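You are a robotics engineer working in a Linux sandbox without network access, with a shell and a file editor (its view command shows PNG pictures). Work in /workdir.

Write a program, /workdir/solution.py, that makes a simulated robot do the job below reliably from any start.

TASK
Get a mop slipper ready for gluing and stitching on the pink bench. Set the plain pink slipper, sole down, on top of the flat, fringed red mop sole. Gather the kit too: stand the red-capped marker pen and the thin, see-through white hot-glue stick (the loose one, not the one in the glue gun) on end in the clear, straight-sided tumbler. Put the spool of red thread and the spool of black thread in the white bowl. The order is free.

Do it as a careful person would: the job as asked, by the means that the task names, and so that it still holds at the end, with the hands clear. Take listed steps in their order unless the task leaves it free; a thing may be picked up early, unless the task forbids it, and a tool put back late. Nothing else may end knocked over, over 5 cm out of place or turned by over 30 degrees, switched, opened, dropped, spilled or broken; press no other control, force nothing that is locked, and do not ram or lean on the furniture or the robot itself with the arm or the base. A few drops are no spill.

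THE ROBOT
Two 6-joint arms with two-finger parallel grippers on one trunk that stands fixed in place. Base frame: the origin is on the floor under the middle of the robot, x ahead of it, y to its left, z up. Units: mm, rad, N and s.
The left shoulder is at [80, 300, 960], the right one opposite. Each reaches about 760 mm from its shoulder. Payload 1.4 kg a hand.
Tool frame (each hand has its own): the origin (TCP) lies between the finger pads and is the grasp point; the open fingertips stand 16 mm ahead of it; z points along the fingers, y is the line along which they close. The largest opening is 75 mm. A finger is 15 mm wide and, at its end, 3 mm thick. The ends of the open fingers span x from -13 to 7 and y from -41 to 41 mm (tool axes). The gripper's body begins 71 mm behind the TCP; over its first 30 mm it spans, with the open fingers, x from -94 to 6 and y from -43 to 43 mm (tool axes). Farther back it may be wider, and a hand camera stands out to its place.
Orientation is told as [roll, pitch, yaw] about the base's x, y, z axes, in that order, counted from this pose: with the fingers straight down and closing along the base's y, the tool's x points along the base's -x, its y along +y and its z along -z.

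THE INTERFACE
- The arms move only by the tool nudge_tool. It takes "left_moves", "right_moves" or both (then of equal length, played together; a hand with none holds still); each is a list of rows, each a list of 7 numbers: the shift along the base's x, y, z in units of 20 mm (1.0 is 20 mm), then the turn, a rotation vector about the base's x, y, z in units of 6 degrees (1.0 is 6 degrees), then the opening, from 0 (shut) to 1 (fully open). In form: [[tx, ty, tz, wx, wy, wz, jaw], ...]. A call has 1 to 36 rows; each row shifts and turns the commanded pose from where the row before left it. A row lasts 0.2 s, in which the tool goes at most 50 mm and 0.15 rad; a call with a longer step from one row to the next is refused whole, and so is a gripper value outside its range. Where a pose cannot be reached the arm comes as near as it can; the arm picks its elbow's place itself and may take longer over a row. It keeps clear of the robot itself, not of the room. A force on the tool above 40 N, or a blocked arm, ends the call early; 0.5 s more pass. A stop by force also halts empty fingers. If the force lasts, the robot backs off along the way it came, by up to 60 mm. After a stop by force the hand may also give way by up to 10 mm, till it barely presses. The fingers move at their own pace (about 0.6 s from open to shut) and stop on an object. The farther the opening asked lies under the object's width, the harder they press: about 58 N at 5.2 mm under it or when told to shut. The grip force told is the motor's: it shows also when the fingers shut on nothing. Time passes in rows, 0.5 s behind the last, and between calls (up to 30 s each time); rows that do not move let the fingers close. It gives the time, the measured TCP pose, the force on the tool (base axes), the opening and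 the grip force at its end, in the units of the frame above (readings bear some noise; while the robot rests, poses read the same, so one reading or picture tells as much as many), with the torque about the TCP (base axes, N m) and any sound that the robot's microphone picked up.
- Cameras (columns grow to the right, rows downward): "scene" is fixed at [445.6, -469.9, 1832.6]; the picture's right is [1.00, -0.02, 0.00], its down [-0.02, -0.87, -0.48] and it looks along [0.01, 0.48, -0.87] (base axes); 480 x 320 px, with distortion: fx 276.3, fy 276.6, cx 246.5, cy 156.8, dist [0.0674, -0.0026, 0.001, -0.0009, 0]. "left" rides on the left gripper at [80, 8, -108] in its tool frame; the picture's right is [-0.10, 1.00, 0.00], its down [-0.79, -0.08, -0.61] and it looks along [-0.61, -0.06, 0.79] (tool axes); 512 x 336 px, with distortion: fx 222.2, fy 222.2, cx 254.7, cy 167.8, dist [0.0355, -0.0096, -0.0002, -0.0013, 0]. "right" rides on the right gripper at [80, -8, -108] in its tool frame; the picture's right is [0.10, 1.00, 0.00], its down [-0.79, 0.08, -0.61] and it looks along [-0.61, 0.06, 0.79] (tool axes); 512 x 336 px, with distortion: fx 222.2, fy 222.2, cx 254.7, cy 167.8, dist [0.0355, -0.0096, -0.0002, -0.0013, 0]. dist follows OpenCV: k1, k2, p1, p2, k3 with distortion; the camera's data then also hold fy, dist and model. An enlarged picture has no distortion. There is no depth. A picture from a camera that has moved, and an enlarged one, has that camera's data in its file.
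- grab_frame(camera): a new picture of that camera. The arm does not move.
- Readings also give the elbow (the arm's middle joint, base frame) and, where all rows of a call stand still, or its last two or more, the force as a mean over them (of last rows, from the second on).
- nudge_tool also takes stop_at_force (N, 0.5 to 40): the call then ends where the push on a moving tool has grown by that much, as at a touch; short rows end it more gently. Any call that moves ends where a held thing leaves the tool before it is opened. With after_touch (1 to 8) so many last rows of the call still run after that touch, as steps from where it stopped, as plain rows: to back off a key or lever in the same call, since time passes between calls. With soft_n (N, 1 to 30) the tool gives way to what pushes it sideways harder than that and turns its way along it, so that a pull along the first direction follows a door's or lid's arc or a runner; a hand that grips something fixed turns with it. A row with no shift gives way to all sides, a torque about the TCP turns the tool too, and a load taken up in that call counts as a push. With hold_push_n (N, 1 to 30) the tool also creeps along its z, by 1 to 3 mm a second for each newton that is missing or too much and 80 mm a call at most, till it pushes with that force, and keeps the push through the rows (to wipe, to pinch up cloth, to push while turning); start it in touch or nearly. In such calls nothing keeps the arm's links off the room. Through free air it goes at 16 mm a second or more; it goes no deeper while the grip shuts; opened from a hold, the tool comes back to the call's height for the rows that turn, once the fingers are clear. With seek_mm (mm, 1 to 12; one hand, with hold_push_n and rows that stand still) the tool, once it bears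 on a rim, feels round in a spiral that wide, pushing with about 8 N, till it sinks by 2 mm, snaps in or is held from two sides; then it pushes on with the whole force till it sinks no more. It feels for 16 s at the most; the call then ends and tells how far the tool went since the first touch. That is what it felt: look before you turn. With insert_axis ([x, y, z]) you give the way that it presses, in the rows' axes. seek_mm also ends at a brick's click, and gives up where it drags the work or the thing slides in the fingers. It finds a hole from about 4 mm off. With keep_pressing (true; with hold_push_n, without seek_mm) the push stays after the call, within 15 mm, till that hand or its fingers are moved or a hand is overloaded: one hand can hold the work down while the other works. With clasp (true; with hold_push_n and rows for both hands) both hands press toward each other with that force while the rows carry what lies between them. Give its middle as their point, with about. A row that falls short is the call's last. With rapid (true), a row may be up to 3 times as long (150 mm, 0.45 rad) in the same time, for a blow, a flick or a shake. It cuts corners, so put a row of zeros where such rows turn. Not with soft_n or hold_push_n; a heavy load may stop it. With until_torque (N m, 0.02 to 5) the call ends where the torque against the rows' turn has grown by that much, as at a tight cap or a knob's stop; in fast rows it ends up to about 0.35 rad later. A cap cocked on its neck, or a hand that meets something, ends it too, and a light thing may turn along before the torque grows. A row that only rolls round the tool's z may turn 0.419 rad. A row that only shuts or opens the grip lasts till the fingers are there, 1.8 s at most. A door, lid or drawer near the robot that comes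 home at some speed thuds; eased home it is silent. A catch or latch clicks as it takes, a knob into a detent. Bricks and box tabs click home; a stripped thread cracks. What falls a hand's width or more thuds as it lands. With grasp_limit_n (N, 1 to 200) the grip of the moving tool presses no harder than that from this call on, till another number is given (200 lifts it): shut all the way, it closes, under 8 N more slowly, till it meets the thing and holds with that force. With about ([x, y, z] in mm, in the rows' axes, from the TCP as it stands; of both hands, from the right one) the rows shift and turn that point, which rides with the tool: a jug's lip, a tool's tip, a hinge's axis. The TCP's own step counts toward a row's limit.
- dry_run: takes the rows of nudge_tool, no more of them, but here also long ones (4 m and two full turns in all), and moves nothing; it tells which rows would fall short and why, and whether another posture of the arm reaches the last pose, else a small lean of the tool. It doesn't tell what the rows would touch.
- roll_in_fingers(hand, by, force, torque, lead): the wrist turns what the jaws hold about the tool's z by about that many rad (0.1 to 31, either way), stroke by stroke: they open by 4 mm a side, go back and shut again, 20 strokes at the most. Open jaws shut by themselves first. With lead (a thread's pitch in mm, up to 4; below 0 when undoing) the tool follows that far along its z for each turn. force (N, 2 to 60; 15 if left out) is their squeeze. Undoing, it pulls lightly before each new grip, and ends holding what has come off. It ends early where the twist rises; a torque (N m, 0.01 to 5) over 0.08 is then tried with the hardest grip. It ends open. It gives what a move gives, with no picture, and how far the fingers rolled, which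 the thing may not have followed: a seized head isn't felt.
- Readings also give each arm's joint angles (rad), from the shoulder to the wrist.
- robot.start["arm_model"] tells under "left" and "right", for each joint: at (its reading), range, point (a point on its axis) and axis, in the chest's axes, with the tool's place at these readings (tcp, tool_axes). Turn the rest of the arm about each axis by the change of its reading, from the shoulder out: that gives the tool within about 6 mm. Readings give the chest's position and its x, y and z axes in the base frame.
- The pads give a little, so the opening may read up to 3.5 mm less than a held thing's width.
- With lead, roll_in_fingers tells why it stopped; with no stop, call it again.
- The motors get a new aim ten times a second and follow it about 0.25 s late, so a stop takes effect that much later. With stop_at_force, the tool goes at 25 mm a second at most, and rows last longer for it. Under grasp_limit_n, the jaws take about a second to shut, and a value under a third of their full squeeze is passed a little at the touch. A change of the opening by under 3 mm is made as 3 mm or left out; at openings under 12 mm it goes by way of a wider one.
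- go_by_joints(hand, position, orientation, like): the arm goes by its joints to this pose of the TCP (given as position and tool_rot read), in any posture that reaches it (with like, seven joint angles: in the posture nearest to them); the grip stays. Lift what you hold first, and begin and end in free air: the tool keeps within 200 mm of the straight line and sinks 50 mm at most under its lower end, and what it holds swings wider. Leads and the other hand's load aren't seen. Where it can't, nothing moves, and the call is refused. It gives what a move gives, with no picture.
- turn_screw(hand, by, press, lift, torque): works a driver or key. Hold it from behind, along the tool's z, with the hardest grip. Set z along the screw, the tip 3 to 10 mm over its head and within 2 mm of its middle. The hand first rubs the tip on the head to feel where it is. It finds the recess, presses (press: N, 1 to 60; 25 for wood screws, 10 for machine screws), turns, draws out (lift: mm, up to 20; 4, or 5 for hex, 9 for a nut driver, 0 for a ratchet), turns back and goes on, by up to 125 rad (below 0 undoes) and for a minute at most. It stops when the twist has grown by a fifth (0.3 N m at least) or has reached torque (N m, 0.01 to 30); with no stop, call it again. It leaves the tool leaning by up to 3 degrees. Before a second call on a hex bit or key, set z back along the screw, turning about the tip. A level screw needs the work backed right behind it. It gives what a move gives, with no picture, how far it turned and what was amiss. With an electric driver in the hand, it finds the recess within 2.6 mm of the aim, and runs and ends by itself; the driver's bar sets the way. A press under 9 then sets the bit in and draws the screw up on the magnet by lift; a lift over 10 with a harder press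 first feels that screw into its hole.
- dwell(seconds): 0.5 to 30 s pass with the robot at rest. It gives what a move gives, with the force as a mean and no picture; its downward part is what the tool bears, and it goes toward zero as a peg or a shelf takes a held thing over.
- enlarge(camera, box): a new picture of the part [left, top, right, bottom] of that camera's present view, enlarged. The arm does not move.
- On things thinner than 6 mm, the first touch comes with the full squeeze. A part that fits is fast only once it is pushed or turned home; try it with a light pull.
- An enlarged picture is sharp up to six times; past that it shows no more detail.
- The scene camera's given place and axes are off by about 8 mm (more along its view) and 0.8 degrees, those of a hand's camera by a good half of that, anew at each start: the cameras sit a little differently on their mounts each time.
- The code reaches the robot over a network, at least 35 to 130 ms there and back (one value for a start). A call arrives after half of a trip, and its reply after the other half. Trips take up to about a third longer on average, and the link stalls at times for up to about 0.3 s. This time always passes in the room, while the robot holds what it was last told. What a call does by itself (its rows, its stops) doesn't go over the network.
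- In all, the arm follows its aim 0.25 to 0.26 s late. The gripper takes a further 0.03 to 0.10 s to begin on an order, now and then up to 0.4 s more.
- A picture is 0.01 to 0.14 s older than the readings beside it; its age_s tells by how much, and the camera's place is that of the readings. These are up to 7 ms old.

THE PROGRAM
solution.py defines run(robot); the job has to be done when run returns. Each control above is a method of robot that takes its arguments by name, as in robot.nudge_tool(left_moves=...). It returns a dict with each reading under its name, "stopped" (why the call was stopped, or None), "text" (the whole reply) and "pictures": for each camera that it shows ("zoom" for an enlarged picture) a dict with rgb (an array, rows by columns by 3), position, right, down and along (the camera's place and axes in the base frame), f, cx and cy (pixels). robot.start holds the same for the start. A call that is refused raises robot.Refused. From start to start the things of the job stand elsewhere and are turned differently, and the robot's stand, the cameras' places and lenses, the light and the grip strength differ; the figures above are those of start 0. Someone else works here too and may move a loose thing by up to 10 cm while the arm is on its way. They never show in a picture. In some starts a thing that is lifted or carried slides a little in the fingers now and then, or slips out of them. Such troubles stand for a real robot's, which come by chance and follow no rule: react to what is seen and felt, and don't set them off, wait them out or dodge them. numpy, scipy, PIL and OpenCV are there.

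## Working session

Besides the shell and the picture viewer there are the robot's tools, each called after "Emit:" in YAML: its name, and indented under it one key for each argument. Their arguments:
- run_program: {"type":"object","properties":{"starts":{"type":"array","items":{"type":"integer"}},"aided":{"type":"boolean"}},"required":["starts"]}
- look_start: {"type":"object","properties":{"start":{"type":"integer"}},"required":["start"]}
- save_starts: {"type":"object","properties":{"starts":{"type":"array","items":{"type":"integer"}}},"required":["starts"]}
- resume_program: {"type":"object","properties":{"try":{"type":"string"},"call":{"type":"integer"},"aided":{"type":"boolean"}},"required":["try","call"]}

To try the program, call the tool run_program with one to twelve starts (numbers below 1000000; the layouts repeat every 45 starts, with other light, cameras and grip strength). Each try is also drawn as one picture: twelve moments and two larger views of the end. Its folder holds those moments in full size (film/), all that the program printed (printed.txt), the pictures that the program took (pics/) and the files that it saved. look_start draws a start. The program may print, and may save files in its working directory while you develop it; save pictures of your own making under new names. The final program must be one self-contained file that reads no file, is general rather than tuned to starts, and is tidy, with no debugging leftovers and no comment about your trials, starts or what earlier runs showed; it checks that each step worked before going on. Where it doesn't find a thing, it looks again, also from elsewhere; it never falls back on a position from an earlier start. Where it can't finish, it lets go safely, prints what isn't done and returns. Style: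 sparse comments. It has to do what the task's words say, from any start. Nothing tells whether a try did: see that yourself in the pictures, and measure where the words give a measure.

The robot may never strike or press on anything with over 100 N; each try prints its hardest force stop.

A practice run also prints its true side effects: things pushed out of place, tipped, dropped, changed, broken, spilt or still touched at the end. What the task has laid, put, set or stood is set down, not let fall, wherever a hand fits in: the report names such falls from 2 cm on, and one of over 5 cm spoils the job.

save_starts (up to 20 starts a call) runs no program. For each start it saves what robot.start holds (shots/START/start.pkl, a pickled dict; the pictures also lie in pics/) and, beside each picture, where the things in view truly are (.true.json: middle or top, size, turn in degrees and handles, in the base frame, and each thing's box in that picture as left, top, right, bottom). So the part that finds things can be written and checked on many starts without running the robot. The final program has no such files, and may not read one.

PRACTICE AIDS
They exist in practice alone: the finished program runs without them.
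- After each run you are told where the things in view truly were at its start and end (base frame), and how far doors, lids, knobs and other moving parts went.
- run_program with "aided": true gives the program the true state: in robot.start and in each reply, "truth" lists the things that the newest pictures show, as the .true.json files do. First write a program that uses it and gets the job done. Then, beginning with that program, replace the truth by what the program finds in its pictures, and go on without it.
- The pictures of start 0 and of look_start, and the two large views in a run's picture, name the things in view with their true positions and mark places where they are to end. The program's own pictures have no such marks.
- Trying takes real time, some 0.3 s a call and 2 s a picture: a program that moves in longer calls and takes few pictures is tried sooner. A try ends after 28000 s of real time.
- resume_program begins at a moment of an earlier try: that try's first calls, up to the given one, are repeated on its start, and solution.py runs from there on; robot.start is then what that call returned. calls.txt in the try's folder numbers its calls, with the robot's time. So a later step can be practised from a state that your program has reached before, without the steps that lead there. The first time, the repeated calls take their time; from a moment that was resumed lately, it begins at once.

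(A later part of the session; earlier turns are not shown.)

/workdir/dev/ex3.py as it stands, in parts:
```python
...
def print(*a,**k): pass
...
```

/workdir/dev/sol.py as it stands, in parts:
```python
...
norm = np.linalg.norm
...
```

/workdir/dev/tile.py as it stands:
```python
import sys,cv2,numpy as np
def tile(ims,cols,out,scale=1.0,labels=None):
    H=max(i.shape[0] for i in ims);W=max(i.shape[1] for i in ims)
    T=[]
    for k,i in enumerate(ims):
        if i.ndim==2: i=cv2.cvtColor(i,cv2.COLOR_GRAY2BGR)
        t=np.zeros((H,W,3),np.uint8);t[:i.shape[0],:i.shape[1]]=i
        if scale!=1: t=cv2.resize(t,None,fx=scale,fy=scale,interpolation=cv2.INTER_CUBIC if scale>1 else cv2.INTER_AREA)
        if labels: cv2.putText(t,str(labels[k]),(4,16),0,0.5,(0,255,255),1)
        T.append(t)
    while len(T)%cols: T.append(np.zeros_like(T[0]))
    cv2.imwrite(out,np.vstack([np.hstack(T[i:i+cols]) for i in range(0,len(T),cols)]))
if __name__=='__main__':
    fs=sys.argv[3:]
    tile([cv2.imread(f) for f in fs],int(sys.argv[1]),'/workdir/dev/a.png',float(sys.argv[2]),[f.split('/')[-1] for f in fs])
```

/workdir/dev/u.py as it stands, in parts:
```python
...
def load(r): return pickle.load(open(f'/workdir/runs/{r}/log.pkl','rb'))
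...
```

Emit:
run_program:
  starts: [3054,354,489,534,579,624,243,288,333,378,286,331]
  aided: true

```text
start 3054: the program ran to its end; ended at 293 s after 140 calls; force stops 0; side effects: none; picture: runs/029_start3054/film.png
truly, at the start (base frame, mm): thread spool middle [764.0, -13.0, 821.0], turned -22.0 degrees; white bowl middle [521.0, 82.0, 831.0], turned 87.0 degrees; thread spool middle [542.0, -188.0, 821.0], turned 112.0 degrees; glue stick middle [466.0, -164.0, 803.0], turned 77.0 degrees; tumbler middle [674.0, -95.0, 855.0], turned -120.0 degrees; marker pen middle [523.0, -300.0, 809.0], turned 57.0 degrees; right-foot plain slipper middle [600.0, 261.0, 834.0], turned 0.0 degrees; mop sole middle [583.0, 486.0, 808.0], turned 2.0 degrees; craft drawer middle [670.0, 350.0, 673.0], slid to 0.0 (shut 0.0, open 340.0); mending drawer middle [670.0, -183.0, 673.0], slid to 0.0 (shut 0.0, open 340.0)
truly, at the end (base frame, mm): thread spool middle [505.0, 85.0, 831.0], turned 64.0 degrees; white bowl middle [511.0, 94.0, 831.0], turned 88.0 degrees; thread spool middle [514.0, 116.0, 829.0], turned 140.0 degrees; glue stick middle [466.0, -164.0, 803.0], turned 77.0 degrees; tumbler middle [674.0, -95.0, 855.0], turned -120.0 degrees; marker pen middle [523.0, -300.0, 809.0], turned 57.0 degrees; right-foot plain slipper middle [600.0, 261.0, 834.0], turned 0.0 degrees; mop sole middle [583.0, 486.0, 808.0], turned 2.0 degrees
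truly, parts that move: craft drawer slides from 0 (shut) to 340 (open) mm: 0 at the start, 0 to 0 on the way, 0 at the end; mending drawer slides from 0 (shut) to 340 (open) mm: 0 at the start, 0 to 0 on the way, 0 at the end; glue gun trigger slides from 0 (shut) to 14 (open) mm: -0 at the start, -0 to -0 on the way, -0 at the end; loaded glue stick slides from 0 (shut) to 80 (open) mm: 0 at the start, 0 to 0 on the way, 0 at the end; glue gun switch slides from 0 (shut) to 12 (open) mm: 0 at the start, 0 to 0 on the way, 0 at the end

start 354: the program ran to its end; ended at 391 s after 168 calls; force stops 0; side effects: none; picture: runs/029_start354/film.png
truly, at the start (base frame, mm): thread spool middle [764.0, -13.0, 821.0], turned -22.0 degrees; white bowl middle [521.0, 82.0, 831.0], turned 87.0 degrees; thread spool middle [542.0, -188.0, 821.0], turned 112.0 degrees; glue stick middle [466.0, -164.0, 803.0], turned 77.0 degrees; tumbler middle [674.0, -95.0, 855.0], turned -120.0 degrees; marker pen middle [523.0, -300.0, 809.0], turned 57.0 degrees; right-foot plain slipper middle [600.0, 261.0, 834.0], turned 0.0 degrees; mop sole middle [583.0, 486.0, 808.0], turned 2.0 degrees; craft drawer middle [670.0, 350.0, 673.0], slid to 0.0 (shut 0.0, open 340.0); mending drawer middle [670.0, -183.0, 673.0], slid to 0.0 (shut 0.0, open 340.0)
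truly, at the end (base frame, mm): thread spool middle [782.0, -24.0, 821.0], turned -35.0 degrees; white bowl middle [521.0, 82.0, 831.0], turned 87.0 degrees; thread spool middle [526.0, 103.0, 828.0], turned 140.0 degrees; glue stick middle [466.0, -164.0, 803.0], turned 77.0 degrees; tumbler middle [674.0, -95.0, 855.0], turned -120.0 degrees; marker pen middle [523.0, -300.0, 809.0], turned 57.0 degrees; right-foot plain slipper middle [600.0, 261.0, 834.0], turned 0.0 degrees; mop sole middle [583.0, 486.0, 808.0], turned 2.0 degrees
truly, parts that move: craft drawer slides from 0 (shut) to 340 (open) mm: 0 at the start, 0 to 0 on the way, 0 at the end; mending drawer slides from 0 (shut) to 340 (open) mm: 0 at the start, 0 to 0 on the way, 0 at the end; glue gun trigger slides from 0 (shut) to 14 (open) mm: -0 at the start, -0 to -0 on the way, -0 at the end; loaded glue stick slides from 0 (shut) to 80 (open) mm: 0 at the start, 0 to 0 on the way, 0 at the end; glue gun switch slides from 0 (shut) to 12 (open) mm: 0 at the start, 0 to 0 on the way, 0 at the end
Not done: the red spool is not in its place (bowl).

start 489: the program ran to its end; ended at 270 s after 123 calls; force stops 0; side effects: none; picture: runs/029_start489/film.png
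truly, at the start (base frame, mm): thread spool middle [764.0, -13.0, 821.0], turned -22.0 degrees; white bowl middle [521.0, 82.0, 831.0], turned 87.0 degrees; thread spool middle [542.0, -188.0, 821.0], turned 112.0 degrees; glue stick middle [466.0, -164.0, 803.0], turned 77.0 degrees; tumbler middle [674.0, -95.0, 855.0], turned -120.0 degrees; marker pen middle [523.0, -300.0, 809.0], turned 57.0 degrees; right-foot plain slipper middle [600.0, 261.0, 834.0], turned 0.0 degrees; mop sole middle [583.0, 486.0, 808.0], turned 2.0 degrees; craft drawer middle [670.0, 350.0, 673.0], slid to 0.0 (shut 0.0, open 340.0); mending drawer middle [670.0, -183.0, 673.0], slid to 0.0 (shut 0.0, open 340.0)
truly, at the end (base frame, mm): thread spool middle [500.0, 82.0, 828.0], turned 150.0 degrees; white bowl middle [521.0, 82.0, 831.0], turned 87.0 degrees; thread spool middle [542.0, 82.0, 828.0], turned 140.0 degrees; glue stick middle [466.0, -164.0, 803.0], turned 77.0 degrees; tumbler middle [674.0, -95.0, 855.0], turned -120.0 degrees; marker pen middle [523.0, -300.0, 809.0], turned 57.0 degrees; right-foot plain slipper middle [600.0, 261.0, 834.0], turned 0.0 degrees; mop sole middle [583.0, 486.0, 808.0], turned 2.0 degrees
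truly, parts that move: craft drawer slides from 0 (shut) to 340 (open) mm: 0 at the start, 0 to 0 on the way, 0 at the end; mending drawer slides from 0 (shut) to 340 (open) mm: 0 at the start, 0 to 0 on the way, 0 at the end; glue gun trigger slides from 0 (shut) to 14 (open) mm: -0 at the start, -0 to -0 on the way, -0 at the end; loaded glue stick slides from 0 (shut) to 80 (open) mm: 0 at the start, 0 to 0 on the way, 0 at the end

start 534: the program ran to its end; ended at 250 s after 125 calls; force stops 0; side effects: none; picture: runs/029_start534/film.png
truly, at the start (base frame, mm): thread spool middle [764.0, -13.0, 821.0], turned -22.0 degrees; white bowl middle [521.0, 82.0, 831.0], turned 87.0 degrees; thread spool middle [542.0, -188.0, 821.0], turned 112.0 degrees; glue stick middle [466.0, -164.0, 803.0], turned 77.0 degrees; tumbler middle [674.0, -95.0, 855.0], turned -120.0 degrees; marker pen middle [523.0, -300.0, 809.0], turned 57.0 degrees; right-foot plain slipper middle [600.0, 261.0, 834.0], turned 0.0 degrees; mop sole middle [583.0, 486.0, 808.0], turned 2.0 degrees; craft drawer middle [670.0, 350.0, 673.0], slid to 0.0 (shut 0.0, open 340.0); mending drawer middle [670.0, -183.0, 673.0], slid to 0.0 (shut 0.0, open 340.0)
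truly, at the end (base frame, mm): thread spool middle [522.0, 70.0, 832.0], turned -85.0 degrees; white bowl middle [521.0, 82.0, 831.0], turned 87.0 degrees; thread spool middle [539.0, 97.0, 828.0], turned 138.0 degrees; glue stick middle [466.0, -164.0, 803.0], turned 77.0 degrees; tumbler middle [674.0, -95.0, 855.0], turned -120.0 degrees; marker pen middle [523.0, -300.0, 809.0], turned 57.0 degrees; right-foot plain slipper middle [600.0, 261.0, 834.0], turned 0.0 degrees; mop sole middle [583.0, 486.0, 808.0], turned 2.0 degrees
truly, parts that move: craft drawer slides from 0 (shut) to 340 (open) mm: 0 at the start, 0 to 0 on the way, 0 at the end; mending drawer slides from 0 (shut) to 340 (open) mm: 0 at the start, 0 to 0 on the way, 0 at the end; glue gun trigger slides from 0 (shut) to 14 (open) mm: -0 at the start, -0 to -0 on the way, -0 at the end; loaded glue stick slides from 0 (shut) to 80 (open) mm: 0 at the start, 0 to 0 on the way, 0 at the end

start 579: the program ran to its end; ended at 529 s after 210 calls; force stops 0; side effects: none; picture: runs/029_start579/film.png
truly, at the start (base frame, mm): thread spool middle [764.0, -13.0, 821.0], turned -22.0 degrees; white bowl middle [521.0, 82.0, 831.0], turned 87.0 degrees; thread spool middle [542.0, -188.0, 821.0], turned 112.0 degrees; glue stick middle [466.0, -164.0, 803.0], turned 77.0 degrees; tumbler middle [674.0, -95.0, 855.0], turned -120.0 degrees; marker pen middle [523.0, -300.0, 809.0], turned 57.0 degrees; right-foot plain slipper middle [600.0, 261.0, 834.0], turned 0.0 degrees; mop sole middle [583.0, 486.0, 808.0], turned 2.0 degrees; craft drawer middle [670.0, 350.0, 673.0], slid to 0.0 (shut 0.0, open 340.0); mending drawer middle [670.0, -183.0, 673.0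], slid to 0.0 (shut 0.0, open 340.0)
truly, at the end (base frame, mm): thread spool middle [511.0, 67.0, 828.0], turned -8.0 degrees; white bowl middle [521.0, 82.0, 831.0], turned 87.0 degrees; thread spool middle [538.0, 94.0, 828.0], turned 141.0 degrees; glue stick middle [466.0, -164.0, 803.0], turned 77.0 degrees; tumbler middle [674.0, -95.0, 855.0], turned -120.0 degrees; marker pen middle [523.0, -300.0, 809.0], turned 57.0 degrees; right-foot plain slipper middle [600.0, 261.0, 834.0], turned 0.0 degrees; mop sole middle [583.0, 486.0, 808.0], turned 2.0 degrees
truly, parts that move: craft drawer slides from 0 (shut) to 340 (open) mm: 0 at the start, 0 to 0 on the way, 0 at the end; mending drawer slides from 0 (shut) to 340 (open) mm: 0 at the start, 0 to 0 on the way, 0 at the end; glue gun trigger slides from 0 (shut) to 14 (open) mm: -0 at the start, -0 to -0 on the way, -0 at the end; loaded glue stick slides from 0 (shut) to 80 (open) mm: 0 at the start, 0 to 0 on the way, 0 at the end

start 624: the program ran to its end; ended at 365 s after 157 calls; force stops 0; side effects: none; picture: runs/029_start624/film.png
truly, at the start (base frame, mm): thread spool middle [764.0, -13.0, 821.0], turned -22.0 degrees; white bowl middle [521.0, 82.0, 831.0], turned 87.0 degrees; thread spool middle [542.0, -188.0, 821.0], turned 112.0 degrees; glue stick middle [466.0, -164.0, 803.0], turned 77.0 degrees; tumbler middle [674.0, -95.0, 855.0], turned -120.0 degrees; marker pen middle [523.0, -300.0, 809.0], turned 57.0 degrees; right-foot plain slipper middle [600.0, 261.0, 834.0], turned 0.0 degrees; mop sole middle [583.0, 486.0, 808.0], turned 2.0 degrees; craft drawer middle [670.0, 350.0, 673.0], slid to 0.0 (shut 0.0, open 340.0); mending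 drawer middle [670.0, -183.0, 673.0], slid to 0.0 (shut 0.0, open 340.0)
truly, at the end (base frame, mm): thread spool middle [510.0, 75.0, 821.0], turned -56.0 degrees; white bowl middle [521.0, 82.0, 831.0], turned 87.0 degrees; thread spool middle [539.0, 96.0, 828.0], turned 139.0 degrees; glue stick middle [466.0, -164.0, 803.0], turned 77.0 degrees; tumbler middle [674.0, -95.0, 855.0], turned -120.0 degrees; marker pen middle [523.0, -300.0, 809.0], turned 57.0 degrees; right-foot plain slipper middle [600.0, 261.0, 834.0], turned 0.0 degrees; mop sole middle [583.0, 486.0, 808.0], turned 2.0 degrees
truly, parts that move: craft drawer slides from 0 (shut) to 340 (open) mm: 0 at the start, 0 to 0 on the way, 0 at the end; mending drawer slides from 0 (shut) to 340 (open) mm: 0 at the start, 0 to 0 on the way, 0 at the end; glue gun trigger slides from 0 (shut) to 14 (open) mm: -0 at the start, -0 to -0 on the way, -0 at the end; loaded glue stick slides from 0 (shut) to 80 (open) mm: 0 at the start, 0 to 0 on the way, 0 at the end

start 243: the program ran to its end; ended at 276 s after 126 calls; force stops 0; side effects: none; picture: runs/029_start243/film.png
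truly, at the start (base frame, mm): thread spool middle [780.0, 11.0, 821.0], turned 148.0 degrees; white bowl middle [590.0, 30.0, 831.0], turned 0.0 degrees; thread spool middle [636.0, -86.0, 821.0], turned 143.0 degrees; glue stick middle [535.0, -114.0, 803.0], turned -46.0 degrees; tumbler middle [777.0, -182.0, 855.0], turned -163.0 degrees; marker pen middle [527.0, -275.0, 809.0], turned 68.0 degrees; right-foot plain slipper middle [650.0, 211.0, 834.0], turned 0.0 degrees; mop sole middle [701.0, 420.0, 808.0], turned 20.0 degrees; craft drawer middle [720.0, 300.0, 673.0], slid to 0.0 (shut 0.0, open 340.0); mending drawer middle [720.0, -233.0, 673.0], slid to 0.0 (shut 0.0, open 340.0)
truly, at the end (base frame, mm): thread spool middle [585.0, 8.0, 828.0], turned -179.0 degrees; white bowl middle [590.0, 30.0, 831.0], turned 0.0 degrees; thread spool middle [609.0, 43.0, 828.0], turned 135.0 degrees; glue stick middle [535.0, -114.0, 803.0], turned -46.0 degrees; tumbler middle [777.0, -182.0, 855.0], turned -163.0 degrees; marker pen middle [527.0, -275.0, 809.0], turned 68.0 degrees; right-foot plain slipper middle [650.0, 211.0, 834.0], turned 0.0 degrees; mop sole middle [701.0, 420.0, 808.0], turned 20.0 degrees
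truly, parts that move: craft drawer slides from 0 (shut) to 340 (open) mm: 0 at the start, 0 to 0 on the way, 0 at the end; mending drawer slides from 0 (shut) to 340 (open) mm: 0 at the start, 0 to 0 on the way, 0 at the end; glue gun trigger slides from 0 (shut) to 14 (open) mm: -0 at the start, -0 to -0 on the way, -0 at the end

start 288: the program ran to its end; ended at 307 s after 142 calls; force stops 0; side effects: none; picture: runs/029_start288/film.png
truly, at the start (base frame, mm): thread spool middle [780.0, 11.0, 821.0], turned 148.0 degrees; white bowl middle [590.0, 30.0, 831.0], turned 0.0 degrees; thread spool middle [636.0, -86.0, 821.0], turned 143.0 degrees; glue stick middle [535.0, -114.0, 803.0], turned -46.0 degrees; tumbler middle [777.0, -182.0, 855.0], turned -163.0 degrees; marker pen middle [527.0, -275.0, 809.0], turned 68.0 degrees; right-foot plain slipper middle [650.0, 211.0, 834.0], turned 0.0 degrees; mop sole middle [701.0, 420.0, 808.0], turned 20.0 degrees; craft drawer middle [720.0, 300.0, 673.0], slid to 0.0 (shut 0.0, open 340.0); mending drawer middle [720.0, -233.0, 673.0], slid to 0.0 (shut 0.0, open 340.0)
truly, at the end (base frame, mm): thread spool middle [570.0, 22.0, 828.0], turned 136.0 degrees; white bowl middle [590.0, 29.0, 831.0], turned -1.0 degrees; thread spool middle [607.0, 38.0, 828.0], turned 132.0 degrees; glue stick middle [535.0, -114.0, 803.0], turned -46.0 degrees; tumbler middle [777.0, -182.0, 855.0], turned -163.0 degrees; marker pen middle [527.0, -275.0, 809.0], turned 68.0 degrees; right-foot plain slipper middle [650.0, 211.0, 834.0], turned 0.0 degrees; mop sole middle [701.0, 420.0, 808.0], turned 20.0 degrees
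truly, parts that move: craft drawer slides from 0 (shut) to 340 (open) mm: 0 at the start, 0 to 0 on the way, 0 at the end; mending drawer slides from 0 (shut) to 340 (open) mm: 0 at the start, 0 to 0 on the way, 0 at the end; glue gun trigger slides from 0 (shut) to 14 (open) mm: -0 at the start, -0 to -0 on the way, -0 at the end

start 333: the program ran to its end; ended at 204 s after 95 calls; force stops 0; side effects: none; picture: runs/029_start333/film.png
truly, at the start (base frame, mm): thread spool middle [780.0, 11.0, 821.0], turned 148.0 degrees; white bowl middle [590.0, 30.0, 831.0], turned 0.0 degrees; thread spool middle [636.0, -86.0, 821.0], turned 143.0 degrees; glue stick middle [535.0, -114.0, 803.0], turned -46.0 degrees; tumbler middle [777.0, -182.0, 855.0], turned -163.0 degrees; marker pen middle [527.0, -275.0, 809.0], turned 68.0 degrees; right-foot plain slipper middle [650.0, 211.0, 834.0], turned 0.0 degrees; mop sole middle [701.0, 420.0, 808.0], turned 20.0 degrees; craft drawer middle [720.0, 300.0, 673.0], slid to 0.0 (shut 0.0, open 340.0); mending drawer middle [720.0, -233.0, 673.0], slid to 0.0 (shut 0.0, open 340.0)
truly, at the end (base frame, mm): thread spool middle [789.0, 15.0, 821.0], turned 157.0 degrees; white bowl middle [590.0, 30.0, 831.0], turned 0.0 degrees; thread spool middle [609.0, 23.0, 828.0], turned -175.0 degrees; glue stick middle [535.0, -114.0, 803.0], turned -46.0 degrees; tumbler middle [777.0, -182.0, 855.0], turned -163.0 degrees; marker pen middle [527.0, -275.0, 809.0], turned 68.0 degrees; right-foot plain slipper middle [650.0, 211.0, 834.0], turned 0.0 degrees; mop sole middle [701.0, 420.0, 808.0], turned 20.0 degrees
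truly, parts that move: craft drawer slides from 0 (shut) to 340 (open) mm: 0 at the start, 0 to 0 on the way, 0 at the end; mending drawer slides from 0 (shut) to 340 (open) mm: 0 at the start, 0 to 0 on the way, 0 at the end; glue gun trigger slides from 0 (shut) to 14 (open) mm: -0 at the start, -0 to -0 on the way, -0 at the end
Not done: the red spool is not in its place (bowl).

start 378: the program ran to its end; ended at 173 s after 75 calls; force stops 0; side effects: none; picture: runs/029_start378/film.png
truly, at the start (base frame, mm): thread spool middle [780.0, 11.0, 821.0], turned 148.0 degrees; white bowl middle [590.0, 30.0, 831.0], turned 0.0 degrees; thread spool middle [636.0, -86.0, 821.0], turned 143.0 degrees; glue stick middle [535.0, -114.0, 803.0], turned -46.0 degrees; tumbler middle [777.0, -182.0, 855.0], turned -163.0 degrees; marker pen middle [527.0, -275.0, 809.0], turned 68.0 degrees; right-foot plain slipper middle [650.0, 211.0, 834.0], turned 0.0 degrees; mop sole middle [701.0, 420.0, 808.0], turned 20.0 degrees; craft drawer middle [720.0, 300.0, 673.0], slid to 0.0 (shut 0.0, open 340.0); mending drawer middle [720.0, -233.0, 673.0], slid to 0.0 (shut 0.0, open 340.0)
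truly, at the end (base frame, mm): thread spool middle [824.0, 96.0, 821.0], turned 144.0 degrees; white bowl middle [590.0, 30.0, 831.0], turned 0.0 degrees; thread spool middle [604.0, 39.0, 828.0], turned 135.0 degrees; glue stick middle [535.0, -114.0, 803.0], turned -46.0 degrees; tumbler middle [777.0, -182.0, 855.0], turned -163.0 degrees; marker pen middle [527.0, -275.0, 809.0], turned 68.0 degrees; right-foot plain slipper middle [650.0, 211.0, 834.0], turned 0.0 degrees; mop sole middle [701.0, 420.0, 808.0], turned 20.0 degrees
truly, parts that move: craft drawer slides from 0 (shut) to 340 (open) mm: 0 at the start, 0 to 0 on the way, 0 at the end; mending drawer slides from 0 (shut) to 340 (open) mm: 0 at the start, 0 to 0 on the way, 0 at the end; glue gun trigger slides from 0 (shut) to 14 (open) mm: -0 at the start, -0 to -0 on the way, -0 at the end; loaded glue stick slides from 0 (shut) to 80 (open) mm: 0 at the start, 0 to 0 on the way, 0 at the end
Not done: the red spool is not in its place (bowl).

start 286: the program ran to its end; ended at 232 s after 115 calls; force stops 0; side effects: none; picture: runs/029_start286/film.png
truly, at the start (base frame, mm): thread spool middle [713.0, -162.0, 821.0], turned -32.0 degrees; white bowl middle [535.0, 50.0, 831.0], turned 74.0 degrees; thread spool middle [675.0, -52.0, 821.0], turned -13.0 degrees; glue stick middle [480.0, -151.0, 803.0], turned 72.0 degrees; tumbler middle [633.0, -165.0, 855.0], turned 89.0 degrees; marker pen middle [594.0, -356.0, 809.0], turned -165.0 degrees; right-foot plain slipper middle [600.0, 211.0, 834.0], turned 0.0 degrees; mop sole middle [537.0, 448.0, 808.0], turned -89.0 degrees; craft drawer middle [670.0, 300.0, 673.0], slid to 0.0 (shut 0.0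, open 340.0); mending drawer middle [670.0, -233.0, 673.0], slid to 0.0 (shut 0.0, open 340.0)
truly, at the end (base frame, mm): thread spool middle [528.0, 28.0, 828.0], turned -24.0 degrees; white bowl middle [535.0, 50.0, 831.0], turned 74.0 degrees; thread spool middle [550.0, 60.0, 828.0], turned 12.0 degrees; glue stick middle [480.0, -151.0, 803.0], turned 72.0 degrees; tumbler middle [633.0, -165.0, 855.0], turned 89.0 degrees; marker pen middle [594.0, -356.0, 809.0], turned -165.0 degrees; right-foot plain slipper middle [600.0, 211.0, 834.0], turned 0.0 degrees; mop sole middle [537.0, 448.0, 808.0], turned -89.0 degrees
truly, parts that move: craft drawer slides from 0 (shut) to 340 (open) mm: 0 at the start, 0 to 0 on the way, 0 at the end; mending drawer slides from 0 (shut) to 340 (open) mm: 0 at the start, 0 to 0 on the way, 0 at the end; glue gun trigger slides from 0 (shut) to 14 (open) mm: -0 at the start, -0 to -0 on the way, -0 at the end; glue gun switch slides from 0 (shut) to 12 (open) mm: 0 at the start, 0 to 0 on the way, 0 at the end; loaded glue stick slides from 0 (shut) to 80 (open) mm: 0 at the start, 0 to 0 on the way, 0 at the end

start 331: the program ran to its end; ended at 227 s after 108 calls; force stops 0; side effects: none; picture: runs/029_start331/film.png
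truly, at the start (base frame, mm): thread spool middle [713.0, -162.0, 821.0], turned -32.0 degrees; white bowl middle [535.0, 50.0, 831.0], turned 74.0 degrees; thread spool middle [675.0, -52.0, 821.0], turned -13.0 degrees; glue stick middle [480.0, -151.0, 803.0], turned 72.0 degrees; tumbler middle [633.0, -165.0, 855.0], turned 89.0 degrees; marker pen middle [594.0, -356.0, 809.0], turned -165.0 degrees; right-foot plain slipper middle [600.0, 211.0, 834.0], turned 0.0 degrees; mop sole middle [537.0, 448.0, 808.0], turned -89.0 degrees; craft drawer middle [670.0, 300.0, 673.0], slid to 0.0 (shut 0.0, open 340.0); mending drawer middle [670.0, -233.0, 673.0], slid to 0.0 (shut 0.0, open 340.0)
truly, at the end (base frame, mm): thread spool middle [528.0, 32.0, 828.0], turned -28.0 degrees; white bowl middle [535.0, 50.0, 831.0], turned 74.0 degrees; thread spool middle [548.0, 60.0, 828.0], turned 12.0 degrees; glue stick middle [480.0, -151.0, 803.0], turned 72.0 degrees; tumbler middle [633.0, -165.0, 855.0], turned 89.0 degrees; marker pen middle [594.0, -356.0, 809.0], turned -165.0 degrees; right-foot plain slipper middle [600.0, 211.0, 834.0], turned 0.0 degrees; mop sole middle [537.0, 448.0, 808.0], turned -89.0 degrees
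truly, parts that move: craft drawer slides from 0 (shut) to 340 (open) mm: 0 at the start, 0 to 0 on the way, 0 at the end; mending drawer slides from 0 (shut) to 340 (open) mm: 0 at the start, 0 to 0 on the way, 0 at the end; glue gun trigger slides from 0 (shut) to 14 (open) mm: -0 at the start, -0 to -0 on the way, -0 at the end; loaded glue stick slides from 0 (shut) to 80 (open) mm: 0 at the start, 0 to 0 on the way, 0 at the end; glue gun switch slides from 0 (shut) to 12 (open) mm: 0 at the start, 0 to 0 on the way, 0 at the end
```

```bash
cd /workdir/dev; python3 d1.py 029; for s in 354 333 378; do echo == $s; grep -E "choose|SETBACK|drawing|draw \[" ../runs/029_start$s/notes.txt | cut -c1-170; done
```

```text
029  243 r R784 stand tcp-19 pitch72 haul [-77. -21.] -> R767 ly -9 [-17.  -4.]
029  243 r R767 ly-11 tcp-16 pitch63 haul [-77. -21.] -> R699 stand [-68.   2.]
029  286 r R670 stand tcp -3 pitch69 haul [-40. -69.] -> R633 stand [-40. -60.]
029  288 r R785 stand tcp-22 pitch72 haul [-77. -21.] -> R766 ly -6 [-19.  -6.]
029  288 r R766 ly -6 tcp-16 pitch63 haul [-69. -40.] -> R729 stand [-37.   1.]
029  288 r R728 stand tcp -6 pitch60 haul [-43. -25.] -> R719 stand [-9. -5.]
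029 3054 l R770 stand tcp-15 pitch69 haul [-48.  13.] -> R749 ly +0 [-21.   3.]
029 3054 l R749 ly +0 tcp-16 pitch63 haul [-69.  40.] -> R712 stand [-37.   7.]
029  331 r R665 stand tcp -3 pitch69 haul [-40. -69.] -> R626 stand [-42. -59.]
029  333 r R782 stand tcp-19 pitch72 haul [-77. -21.] -> R791 stand [10. -0.]
029  354 l R769 stand tcp-11 pitch69 haul [-43.  25.] -> R772 stand [3. 2.]
029  354 l R772 stand tcp-15 pitch69 haul [-43.  25.] -> R773 stand [ 0. -3.]
029  354 l R773 stand tcp-15 pitch72 haul [-50.  -0.] -> R778 stand [5. 1.]
029  354 l R778 stand tcp-19 pitch72 haul [-48.  13.] -> R785 stand [7. 1.]
029  354 l R785 stand tcp-22 pitch75 haul [-43.  25.] -> R784 stand [-1. -3.]
029  354 l R784 stand tcp-22 pitch75 haul [-43.  25.] -> R790 stand [5. 1.]
029  489 l R770 stand tcp-15 pitch69 haul [-48.  13.] -> R752 ly +3 [-17.   3.]
029  489 l R752 ly +3 tcp-16 pitch63 haul [-43.  25.] -> R703 stand [-48.   5.]
029  534 l R767 stand tcp-11 pitch69 haul [-50.  -0.] -> R741 stand [-25.   1.]
029  579 l R770 stand tcp-15 pitch69 haul [-48.  13.] -> R768 stand [-1. -3.]
029  579 l R768 stand tcp-11 pitch69 haul [-43.  25.] -> R763 stand [-6. -1.]
029  579 l R762 stand tcp -7 pitch69 haul [-48.  13.] -> R766 stand [3. 0.]
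029  579 l R766 stand tcp-11 pitch69 haul [-48.  13.] -> R763 stand [-3. -3.]
029  579 l R763 stand tcp -7 pitch69 haul [-48.  13.] -> R757 stand [-6. -2.]
029  579 l R757 stand tcp -7 pitch69 haul [-43.  25.] -> R753 stand [-4.  2.]
029  579 l R753 stand tcp -7 pitch69 haul [-43.  25.] -> R729 stand [-24.  12.]
029  624 l R769 stand tcp-15 pitch69 haul [-48.  13.] -> R754 stand [-16.   4.]
029  624 l R754 stand tcp -6 pitch66 haul [-43.  25.] -> R721 stand [-33.  17.]
029  624 l R725 ly+48 tcp-10 pitch60 haul [-40.  69.] -> R709 ly+49 [-16.  17.]
== 354
 33 choose  -> [right,black spool,direct] 
 65 withdraw [right] ->  
 66 drawing [right,red spool] ->  None
 66 drawing [left,red spool] -> Move(c17.5 p[750.7 -10.3 845.7] pitch69 gap0) [-29.6  40.3   0. ]
 66 choose  -> [left,red spool,draw] 
 66 drawing [left,red spool] -> Move(c17.5 p[750.7 -10.3 845.7] pitch69 gap0) [-29.6  40.3   0. ]
 70 drawing [left,red spool] -> Move(c22.0 p[751.1 -10.6 845.7] pitch69 gap0) [-29.6  40.3   0. ]
 78 draw [left,red spool] ->  
 81 withdraw [left] ->  
 83 drawing [right,red spool] ->  None
 83 drawing [left,red spool] -> Move(c23.9 p[751.4  -9.1 845.7] pitch69 gap0) [-29.6  40.3   0. ]
 83 choose  -> [left,red spool,draw] 
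 83 drawing [left,red spool] -> Move(c23.9 p[751.4  -9.1 845.7] pitch69 gap0) [-29.6  40.3   0. ]
 87 drawing [left,red spool] -> Move(c28.1 p[751.4  -9.2 845.7] pitch69 gap0) [-29.6  40.3   0. ]
 93 draw [left,red spool] ->  
 96 withdraw [left] ->  
 98 drawing [right,red spool] ->  None
 98 drawing [left,red spool] -> Move(c25.6 p[751.9  -9.1 844.9] pitch72 gap0) [-45.7  20.2   0. ]
 98 choose  -> [left,red spool,draw] 
 98 drawing [left,red spool] -> Move(c25.6 p[751.9  -9.1 844.9] pitch72 gap0) [-45.7  20.2   0. ]
102 drawing [left,red spool] -> Move(c29.7 p[752.   -9.1 844.9] pitch72 gap0) [-45.7  20.2   0. ]
112 draw [left,red spool] ->  
115 withdraw [left] ->  
117 drawing [right,red spool] ->  None
117 drawing [left,red spool] -> Move(c41.3 p[752.4 -11.3 844.9] pitch72 gap0) [-38.9  31.4   0. ]
117 choose  -> [left,red spool,draw] 
117 drawing [left,red spool] -> Move(c41.3 p[752.4 -11.3 844.9] pitch72 gap0) [-38.9  31.4   0. ]
121 drawing [left,red spool] -> Move(c45.5 p[752.5 -11.5 844.9] pitch72 gap0) [-38.9  31.4   0. ]
129 draw [left,red spool] ->  
132 withdraw [left] ->  
134 drawing [right,red spool] ->  None
134 drawing [left,red spool] -> Move(c78.9 p[755.  -14.4 844.1] pitch75 gap0) [-29.5  40.4   0. ]
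134 choose  -> [left,red spool,draw] 
134 drawing [left,red spool] -> Move(c78.9 p[755.  -14.4 844.1] pitch75 gap0) [-29.5  40.4   0. ]
138 drawing [left,red spool] -> Move(c82.9 p[755.1 -14.4 844.1] pitch75 gap0) [-29.5  40.3   0. ]
147 draw [left,red spool] ->  
150 withdraw [left] ->  
152 drawing [right,red spool] ->  None
152 drawing [left,red spool] -> Move(c67.1 p[753.6 -15.7 844.1] pitch75 gap0) [-29.4  40.5   0. ]
152 choose  -> [left,red spool,draw] 
152 drawing [left,red spool] -> Move(c67.1 p[753.6 -15.7 844.1] pitch75 gap0) [-29.4  40.5   0. ]
156 drawing [left,red spool] -> Move(c71.2 p[753.7 -15.7 844.1] pitch75 gap0) [-29.4  40.5   0. ]
162 draw [left,red spool] ->  
165 withdraw [left] ->  
167 drawing [right,red spool] ->  None
167 drawing [left,red spool] ->  None
167 choose  ->  
== 333
 33 choose  -> [right,black spool,direct] 
 45 SETBACK in last_look the black spool has moved
 47 withdraw [right] ->  
 49 drawing [left,red spool] ->  None
 49 drawing [right,red spool] ->  None
 49 choose  -> [right,black spool,direct] 
 77 withdraw [right] ->  
 78 drawing [left,red spool] ->  None
 78 drawing [right,red spool] -> Move(c42.3 p[758.5   5.1 844.9] pitch72 gap0) [-62.8 -49.6   0. ]
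 78 choose  -> [right,red spool,draw] 
 78 drawing [right,red spool] -> Move(c42.3 p[758.5   5.1 844.9] pitch72 gap0) [-62.8 -49.6   0. ]
 82 drawing [right,red spool] -> Move(c47.0 p[758.5   5.2 844.9] pitch72 gap0) [-62.8 -49.6   0. ]
 89 draw [right,red spool] ->  
 92 withdraw [right] ->  
 94 drawing [left,red spool] ->  None
 94 drawing [right,red spool] ->  None
 94 choose  ->  
== 378
 33 choose  -> [right,black spool,direct] 
 57 withdraw [right] ->  
 58 drawing [left,red spool] ->  None
 58 drawing [right,red spool] -> Move(c35.5 p[758.8   2.9 845.7] pitch69 gap0) [-62.9 -49.4   0. ]
 58 choose  -> [right,red spool,draw] 
 58 drawing [right,red spool] -> Move(c35.5 p[758.8   2.9 845.7] pitch69 gap0) [-62.9 -49.4   0. ]
 62 drawing [right,red spool] -> Move(c40.5 p[758.9   3.2 845.7] pitch69 gap0) [-62.9 -49.4   0. ]
 69 SETBACK in last_look the red spool has moved
 72 withdraw [right] ->  
 74 drawing [left,red spool] ->  None
 74 drawing [right,red spool] ->  None
 74 choose  ->  
```

```bash
cd /workdir/dev; cat > b1.py <<'E'
from u import *
L=pickle.load(open('/workdir/runs/%s/log.pkl'%sys.argv[1],'rb'))
last={}
for i,(n,k,r) in enumerate(L):
    for j,t in enumerate(r.get('truth') or []):
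        if t['name']==sys.argv[2]:
            c=np.array(t['centre'])
            if 0 not in last or norm(c-last[0])>1: print(i,n,c)
            last[0]=c
E
python3 b1.py 029_start3054 'white bowl'; awk '$1>=100' ../runs/029_start3054/notes.txt | grep -vE "fuse|search" | cut -c1-200 | head -60
```

```text
0 start [521.  82. 831.]
112 nudge_tool [511.  94. 831.]
    left [-0.1 -0.  -0.  -0.9 -0.2  0.4  0.7  1.  -0.2] [-0.  -0.2  0.2 -8.2  0.1  7.1]
    right [-0.2  0.   0.   3.3 -2.   2.7 -0.7  0.9 -0.3] [ 0.1  0.5  0.5 -1.5 -1.3 -4.7]
    mop s [584.1 484.7   1.8] bowl [521.4  81.5   0. ] slipp [599.6 260.6  -0.1] marke [ 523.4 -298.8   57.1] red s [764.  -13.5   0. ] black [ 542.7 -188.     0. ] tumbl [674.2 -94.7   0. ] glue  [ 4
101 look [left,red spool] ->  
101 taking [left,red spool,False] -> Move(c9.2 p[711.8  21.8 838. ] pitch60 gap64) 
105 go [[711.8  21.8 908. ]] ->  err [-1.7  0.7 -8. ] F [-3.4, 0.9, -1.4] gap 63.8 n=2 
105 approach [left,red spool,f,70] -> Move(c9.2 p[711.8  21.8 838. ] pitch60 gap64) 
107 go [[711.8  21.8 857. ]] ->  err [ 0.9  1.  -0.5] F [-1.4, 0.5, 0.2] gap 63.8 n=2 
109 look [left,red spool] ->  
109 last_look [left,red spool,Move(c9.2 p[711.8  21.8 838. ] pitch60 gap64)] -> [711.7  21.8 838. ] 
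110 go [[711.7  21.8 857. ]] ->  err [-0.4 -0.1  1.2] F [-15.4, 6.0, -0.1] gap 63.8 n=1.2 
112 go [[711.7  21.8 838. ],7] ->  err [ 0.8 -1.  -0.7] F [-1.4, 2.4, -0.2] gap 63.8 n=2 
113 set_jaw [0] ->  gap 26.5 at [714.4  20.  840.5]
114 set_jaw [0] ->  gap 26.5 at [714.4  19.9 840.9]
114 take [left,red spool,False] ->  
115 go [[714.4  19.9 885.9],10] ->  err [-1.3 -0.8 -1.9] F [-0.3, 0.3, -2.8] gap 26.5 n=None TRUE [714.0, 20.0, 865.0] foot 844 tilt 180 yaw 110 d=[-2.4 -2.3 -0.8]
116 travel [left,[521.5  66.8 917.8]] ->  err [ 1.1 -0.4  8.2] gap 26.5 TRUE [518.0, 65.0, 908.0] foot 883 tilt 165 yaw 89 d=[-4.2 -2.4  0.6]
118 look [left,bowl] ->  
119 go [[521.6  66.6 917.8]] ->  err [ 0.1  0.3 -1. ] F [-0.4, 0.0, 1.3] gap 26.5 n=2 TRUE [517.0, 66.0, 898.0] foot 873 tilt 165 yaw 88 d=[-4.1 -2.  -0.1]
119 approach [left,bowl,f,66] -> Move(c1.2 p[521.6  66.6 851.8] pitch55 gap38) 
120 go [[521.6  66.6 863.8],12] ->  err [-0.7  0.5  0.6] F [-1.1, 0.3, 1.2] gap 26.5 n=1.5 TRUE [516.0, 66.0, 846.0] foot 821 tilt 165 yaw 88 d=[-4.2 -2.3  0.3]
122 look [left,bowl] ->  
122 last_look [left,bowl,Move(c1.2 p[521.6  66.6 851.8] pitch55 gap38)] -> [521.7  66.6 851.8] 
123 go [[521.7  66.6 851.8],5] ->  err [0.5 0.1 1.7] F [1.6, 1.3, 3.0] gap 26.5 n=None TRUE [518.0, 66.0, 835.0] foot 810 tilt 165 yaw 89 d=[-3.7 -1.8  0.2]
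124 set_jaw [38] ->  gap 38.5 at [522.   66.9 852.1]
125 go [[522.   66.9 917.1],12] ->  err [ 0.9 -0.5  3.1] F [0.1, 0.8, -3.4] gap 38.5 n=None 
125 let_go [left,38,bowl] ->  
125 set_down [left,red spool,False] ->  
125 deliver [left,red spool,False] ->  
126 travel [left,[235. 300. 975.]] ->  err [ 1.8 -2.4  8.2] gap 38.5 
126 withdraw [left] ->  
127 in_bowl [red spool,scene] -> [0.25,[512.2  87.8 808. ]] 
127 in_place [red spool,scene] -> False 
135 look_around [] ->  
136 travel [left,[400. 250. 995.]] ->  err [-1.   1.   3.3] gap 38.5 
137 in_bowl [red spool,left] -> [0.75,[506.   71.2 808. ]] 
137 in_place [red spool,left] -> True 
138 travel [left,[235. 300. 975.]] ->  err [-1.6 -0.2  5.1] gap 38.5 
138 find [red spool] ->  
138 choose  ->  
139 in_bowl [red spool,scene] -> [0.22,[512.1  89.3 808. ]] 
139 in_place [red spool,scene] -> True 
140 in_bowl [black spool,scene] -> [1,[513.6 117.8 808. ]] 
140 in_place [black spool,scene] -> True 
140 still_holds [] -> True 
141 cpu 165
```

```bash
cd /workdir/dev; awk '$1>=107 && $1<=128' ../runs/029_start3054/notes.txt | grep -E "fuse|search" | cut -c1-260 | head -30; cat v.py | head -40
```

```text
109 fuse [left] -> red s:[0.70,0.33] 
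109 fuse [scene] -> bowl:[0.96,0.51] slipp:[1.00,0.23] red s:[0.96,0.18] tumbl:[1.00,0.14] 
109 search [red spool,25] -> [0.62,S,[714.9  19.3 800. ]] 
118 fuse [left] -> bowl:[1.00,0.40] marke:[0.77,1.00] glue :[0.80,0.86] 
118 fuse [scene] -> bowl:[0.89,0.52] slipp:[1.00,0.53] tumbl:[0.95,0.44] 
122 fuse [left] ->  
122 fuse [scene] -> bowl:[0.87,0.43] slipp:[1.00,0.53] tumbl:[0.95,0.44] 
122 search [bowl,25] -> [0.62,S,[511.4  94.1 800. ]] 
127 fuse [scene] -> bowl:[1.00,1.00] slipp:[0.99,0.53] tumbl:[0.95,0.44] glue :[0.95,0.76] 
"""overlay of fused views: python3 dev/v.py RUN call call ... (call = number in notes of the fuse line; picks camera by suffix e.g. 59r 59s)"""
from u import *
def getview(run,call,cam,nth=-1):
    L=load(run); V=pickle.load(open(f'/workdir/runs/{run}/views.pkl','rb'))
    v=[v for v in V if v[0]==call and v[1][0]==cam][nth]
    for i in range(call-1,0,-1):
        n,k,r=L[i]
        if r.get('pictures') and k.get('camera')==v[1] and np.allclose(pic(r)['cx'],v[5][0]) and np.allclose(pic(r)['f'],v[4][0]): break
    w=View(pic(r),v[1]); w.pose=v[3]; w.plain=v[7]
    return w,v[9],r
if __name__=='__main__':
    ims=[]
    for a in sys.argv[2:]:
        w,things,r=getview(sys.argv[1],int(a[:-1]),a[-1])
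        im=show(w,[(SHAPES[n][k],P(x),None) for n,(k,x) in things.items()],int(os.environ.get('K',2)))
        cv2.putText(im,a,(5,20),0,.7,(255,255,0),2); ims.append(im)
    h=max(i.shape[0] for i in ims);w=max(i.shape[1] for i in ims)
    ims=[cv2.copyMakeBorder(i,0,h-i.shape[0],0,w-i.shape[1],0) for i in ims]
    c=int(os.environ.get('C',2)); ims+=[ims[0]*0]*(-len(ims)%c) if len(ims)>1 else []
    cv2.imwrite('/workdir/dev/a.png',np.vstack([np.hstack(ims[i:i+c]) for i in range(0,len(ims),c)]))
```

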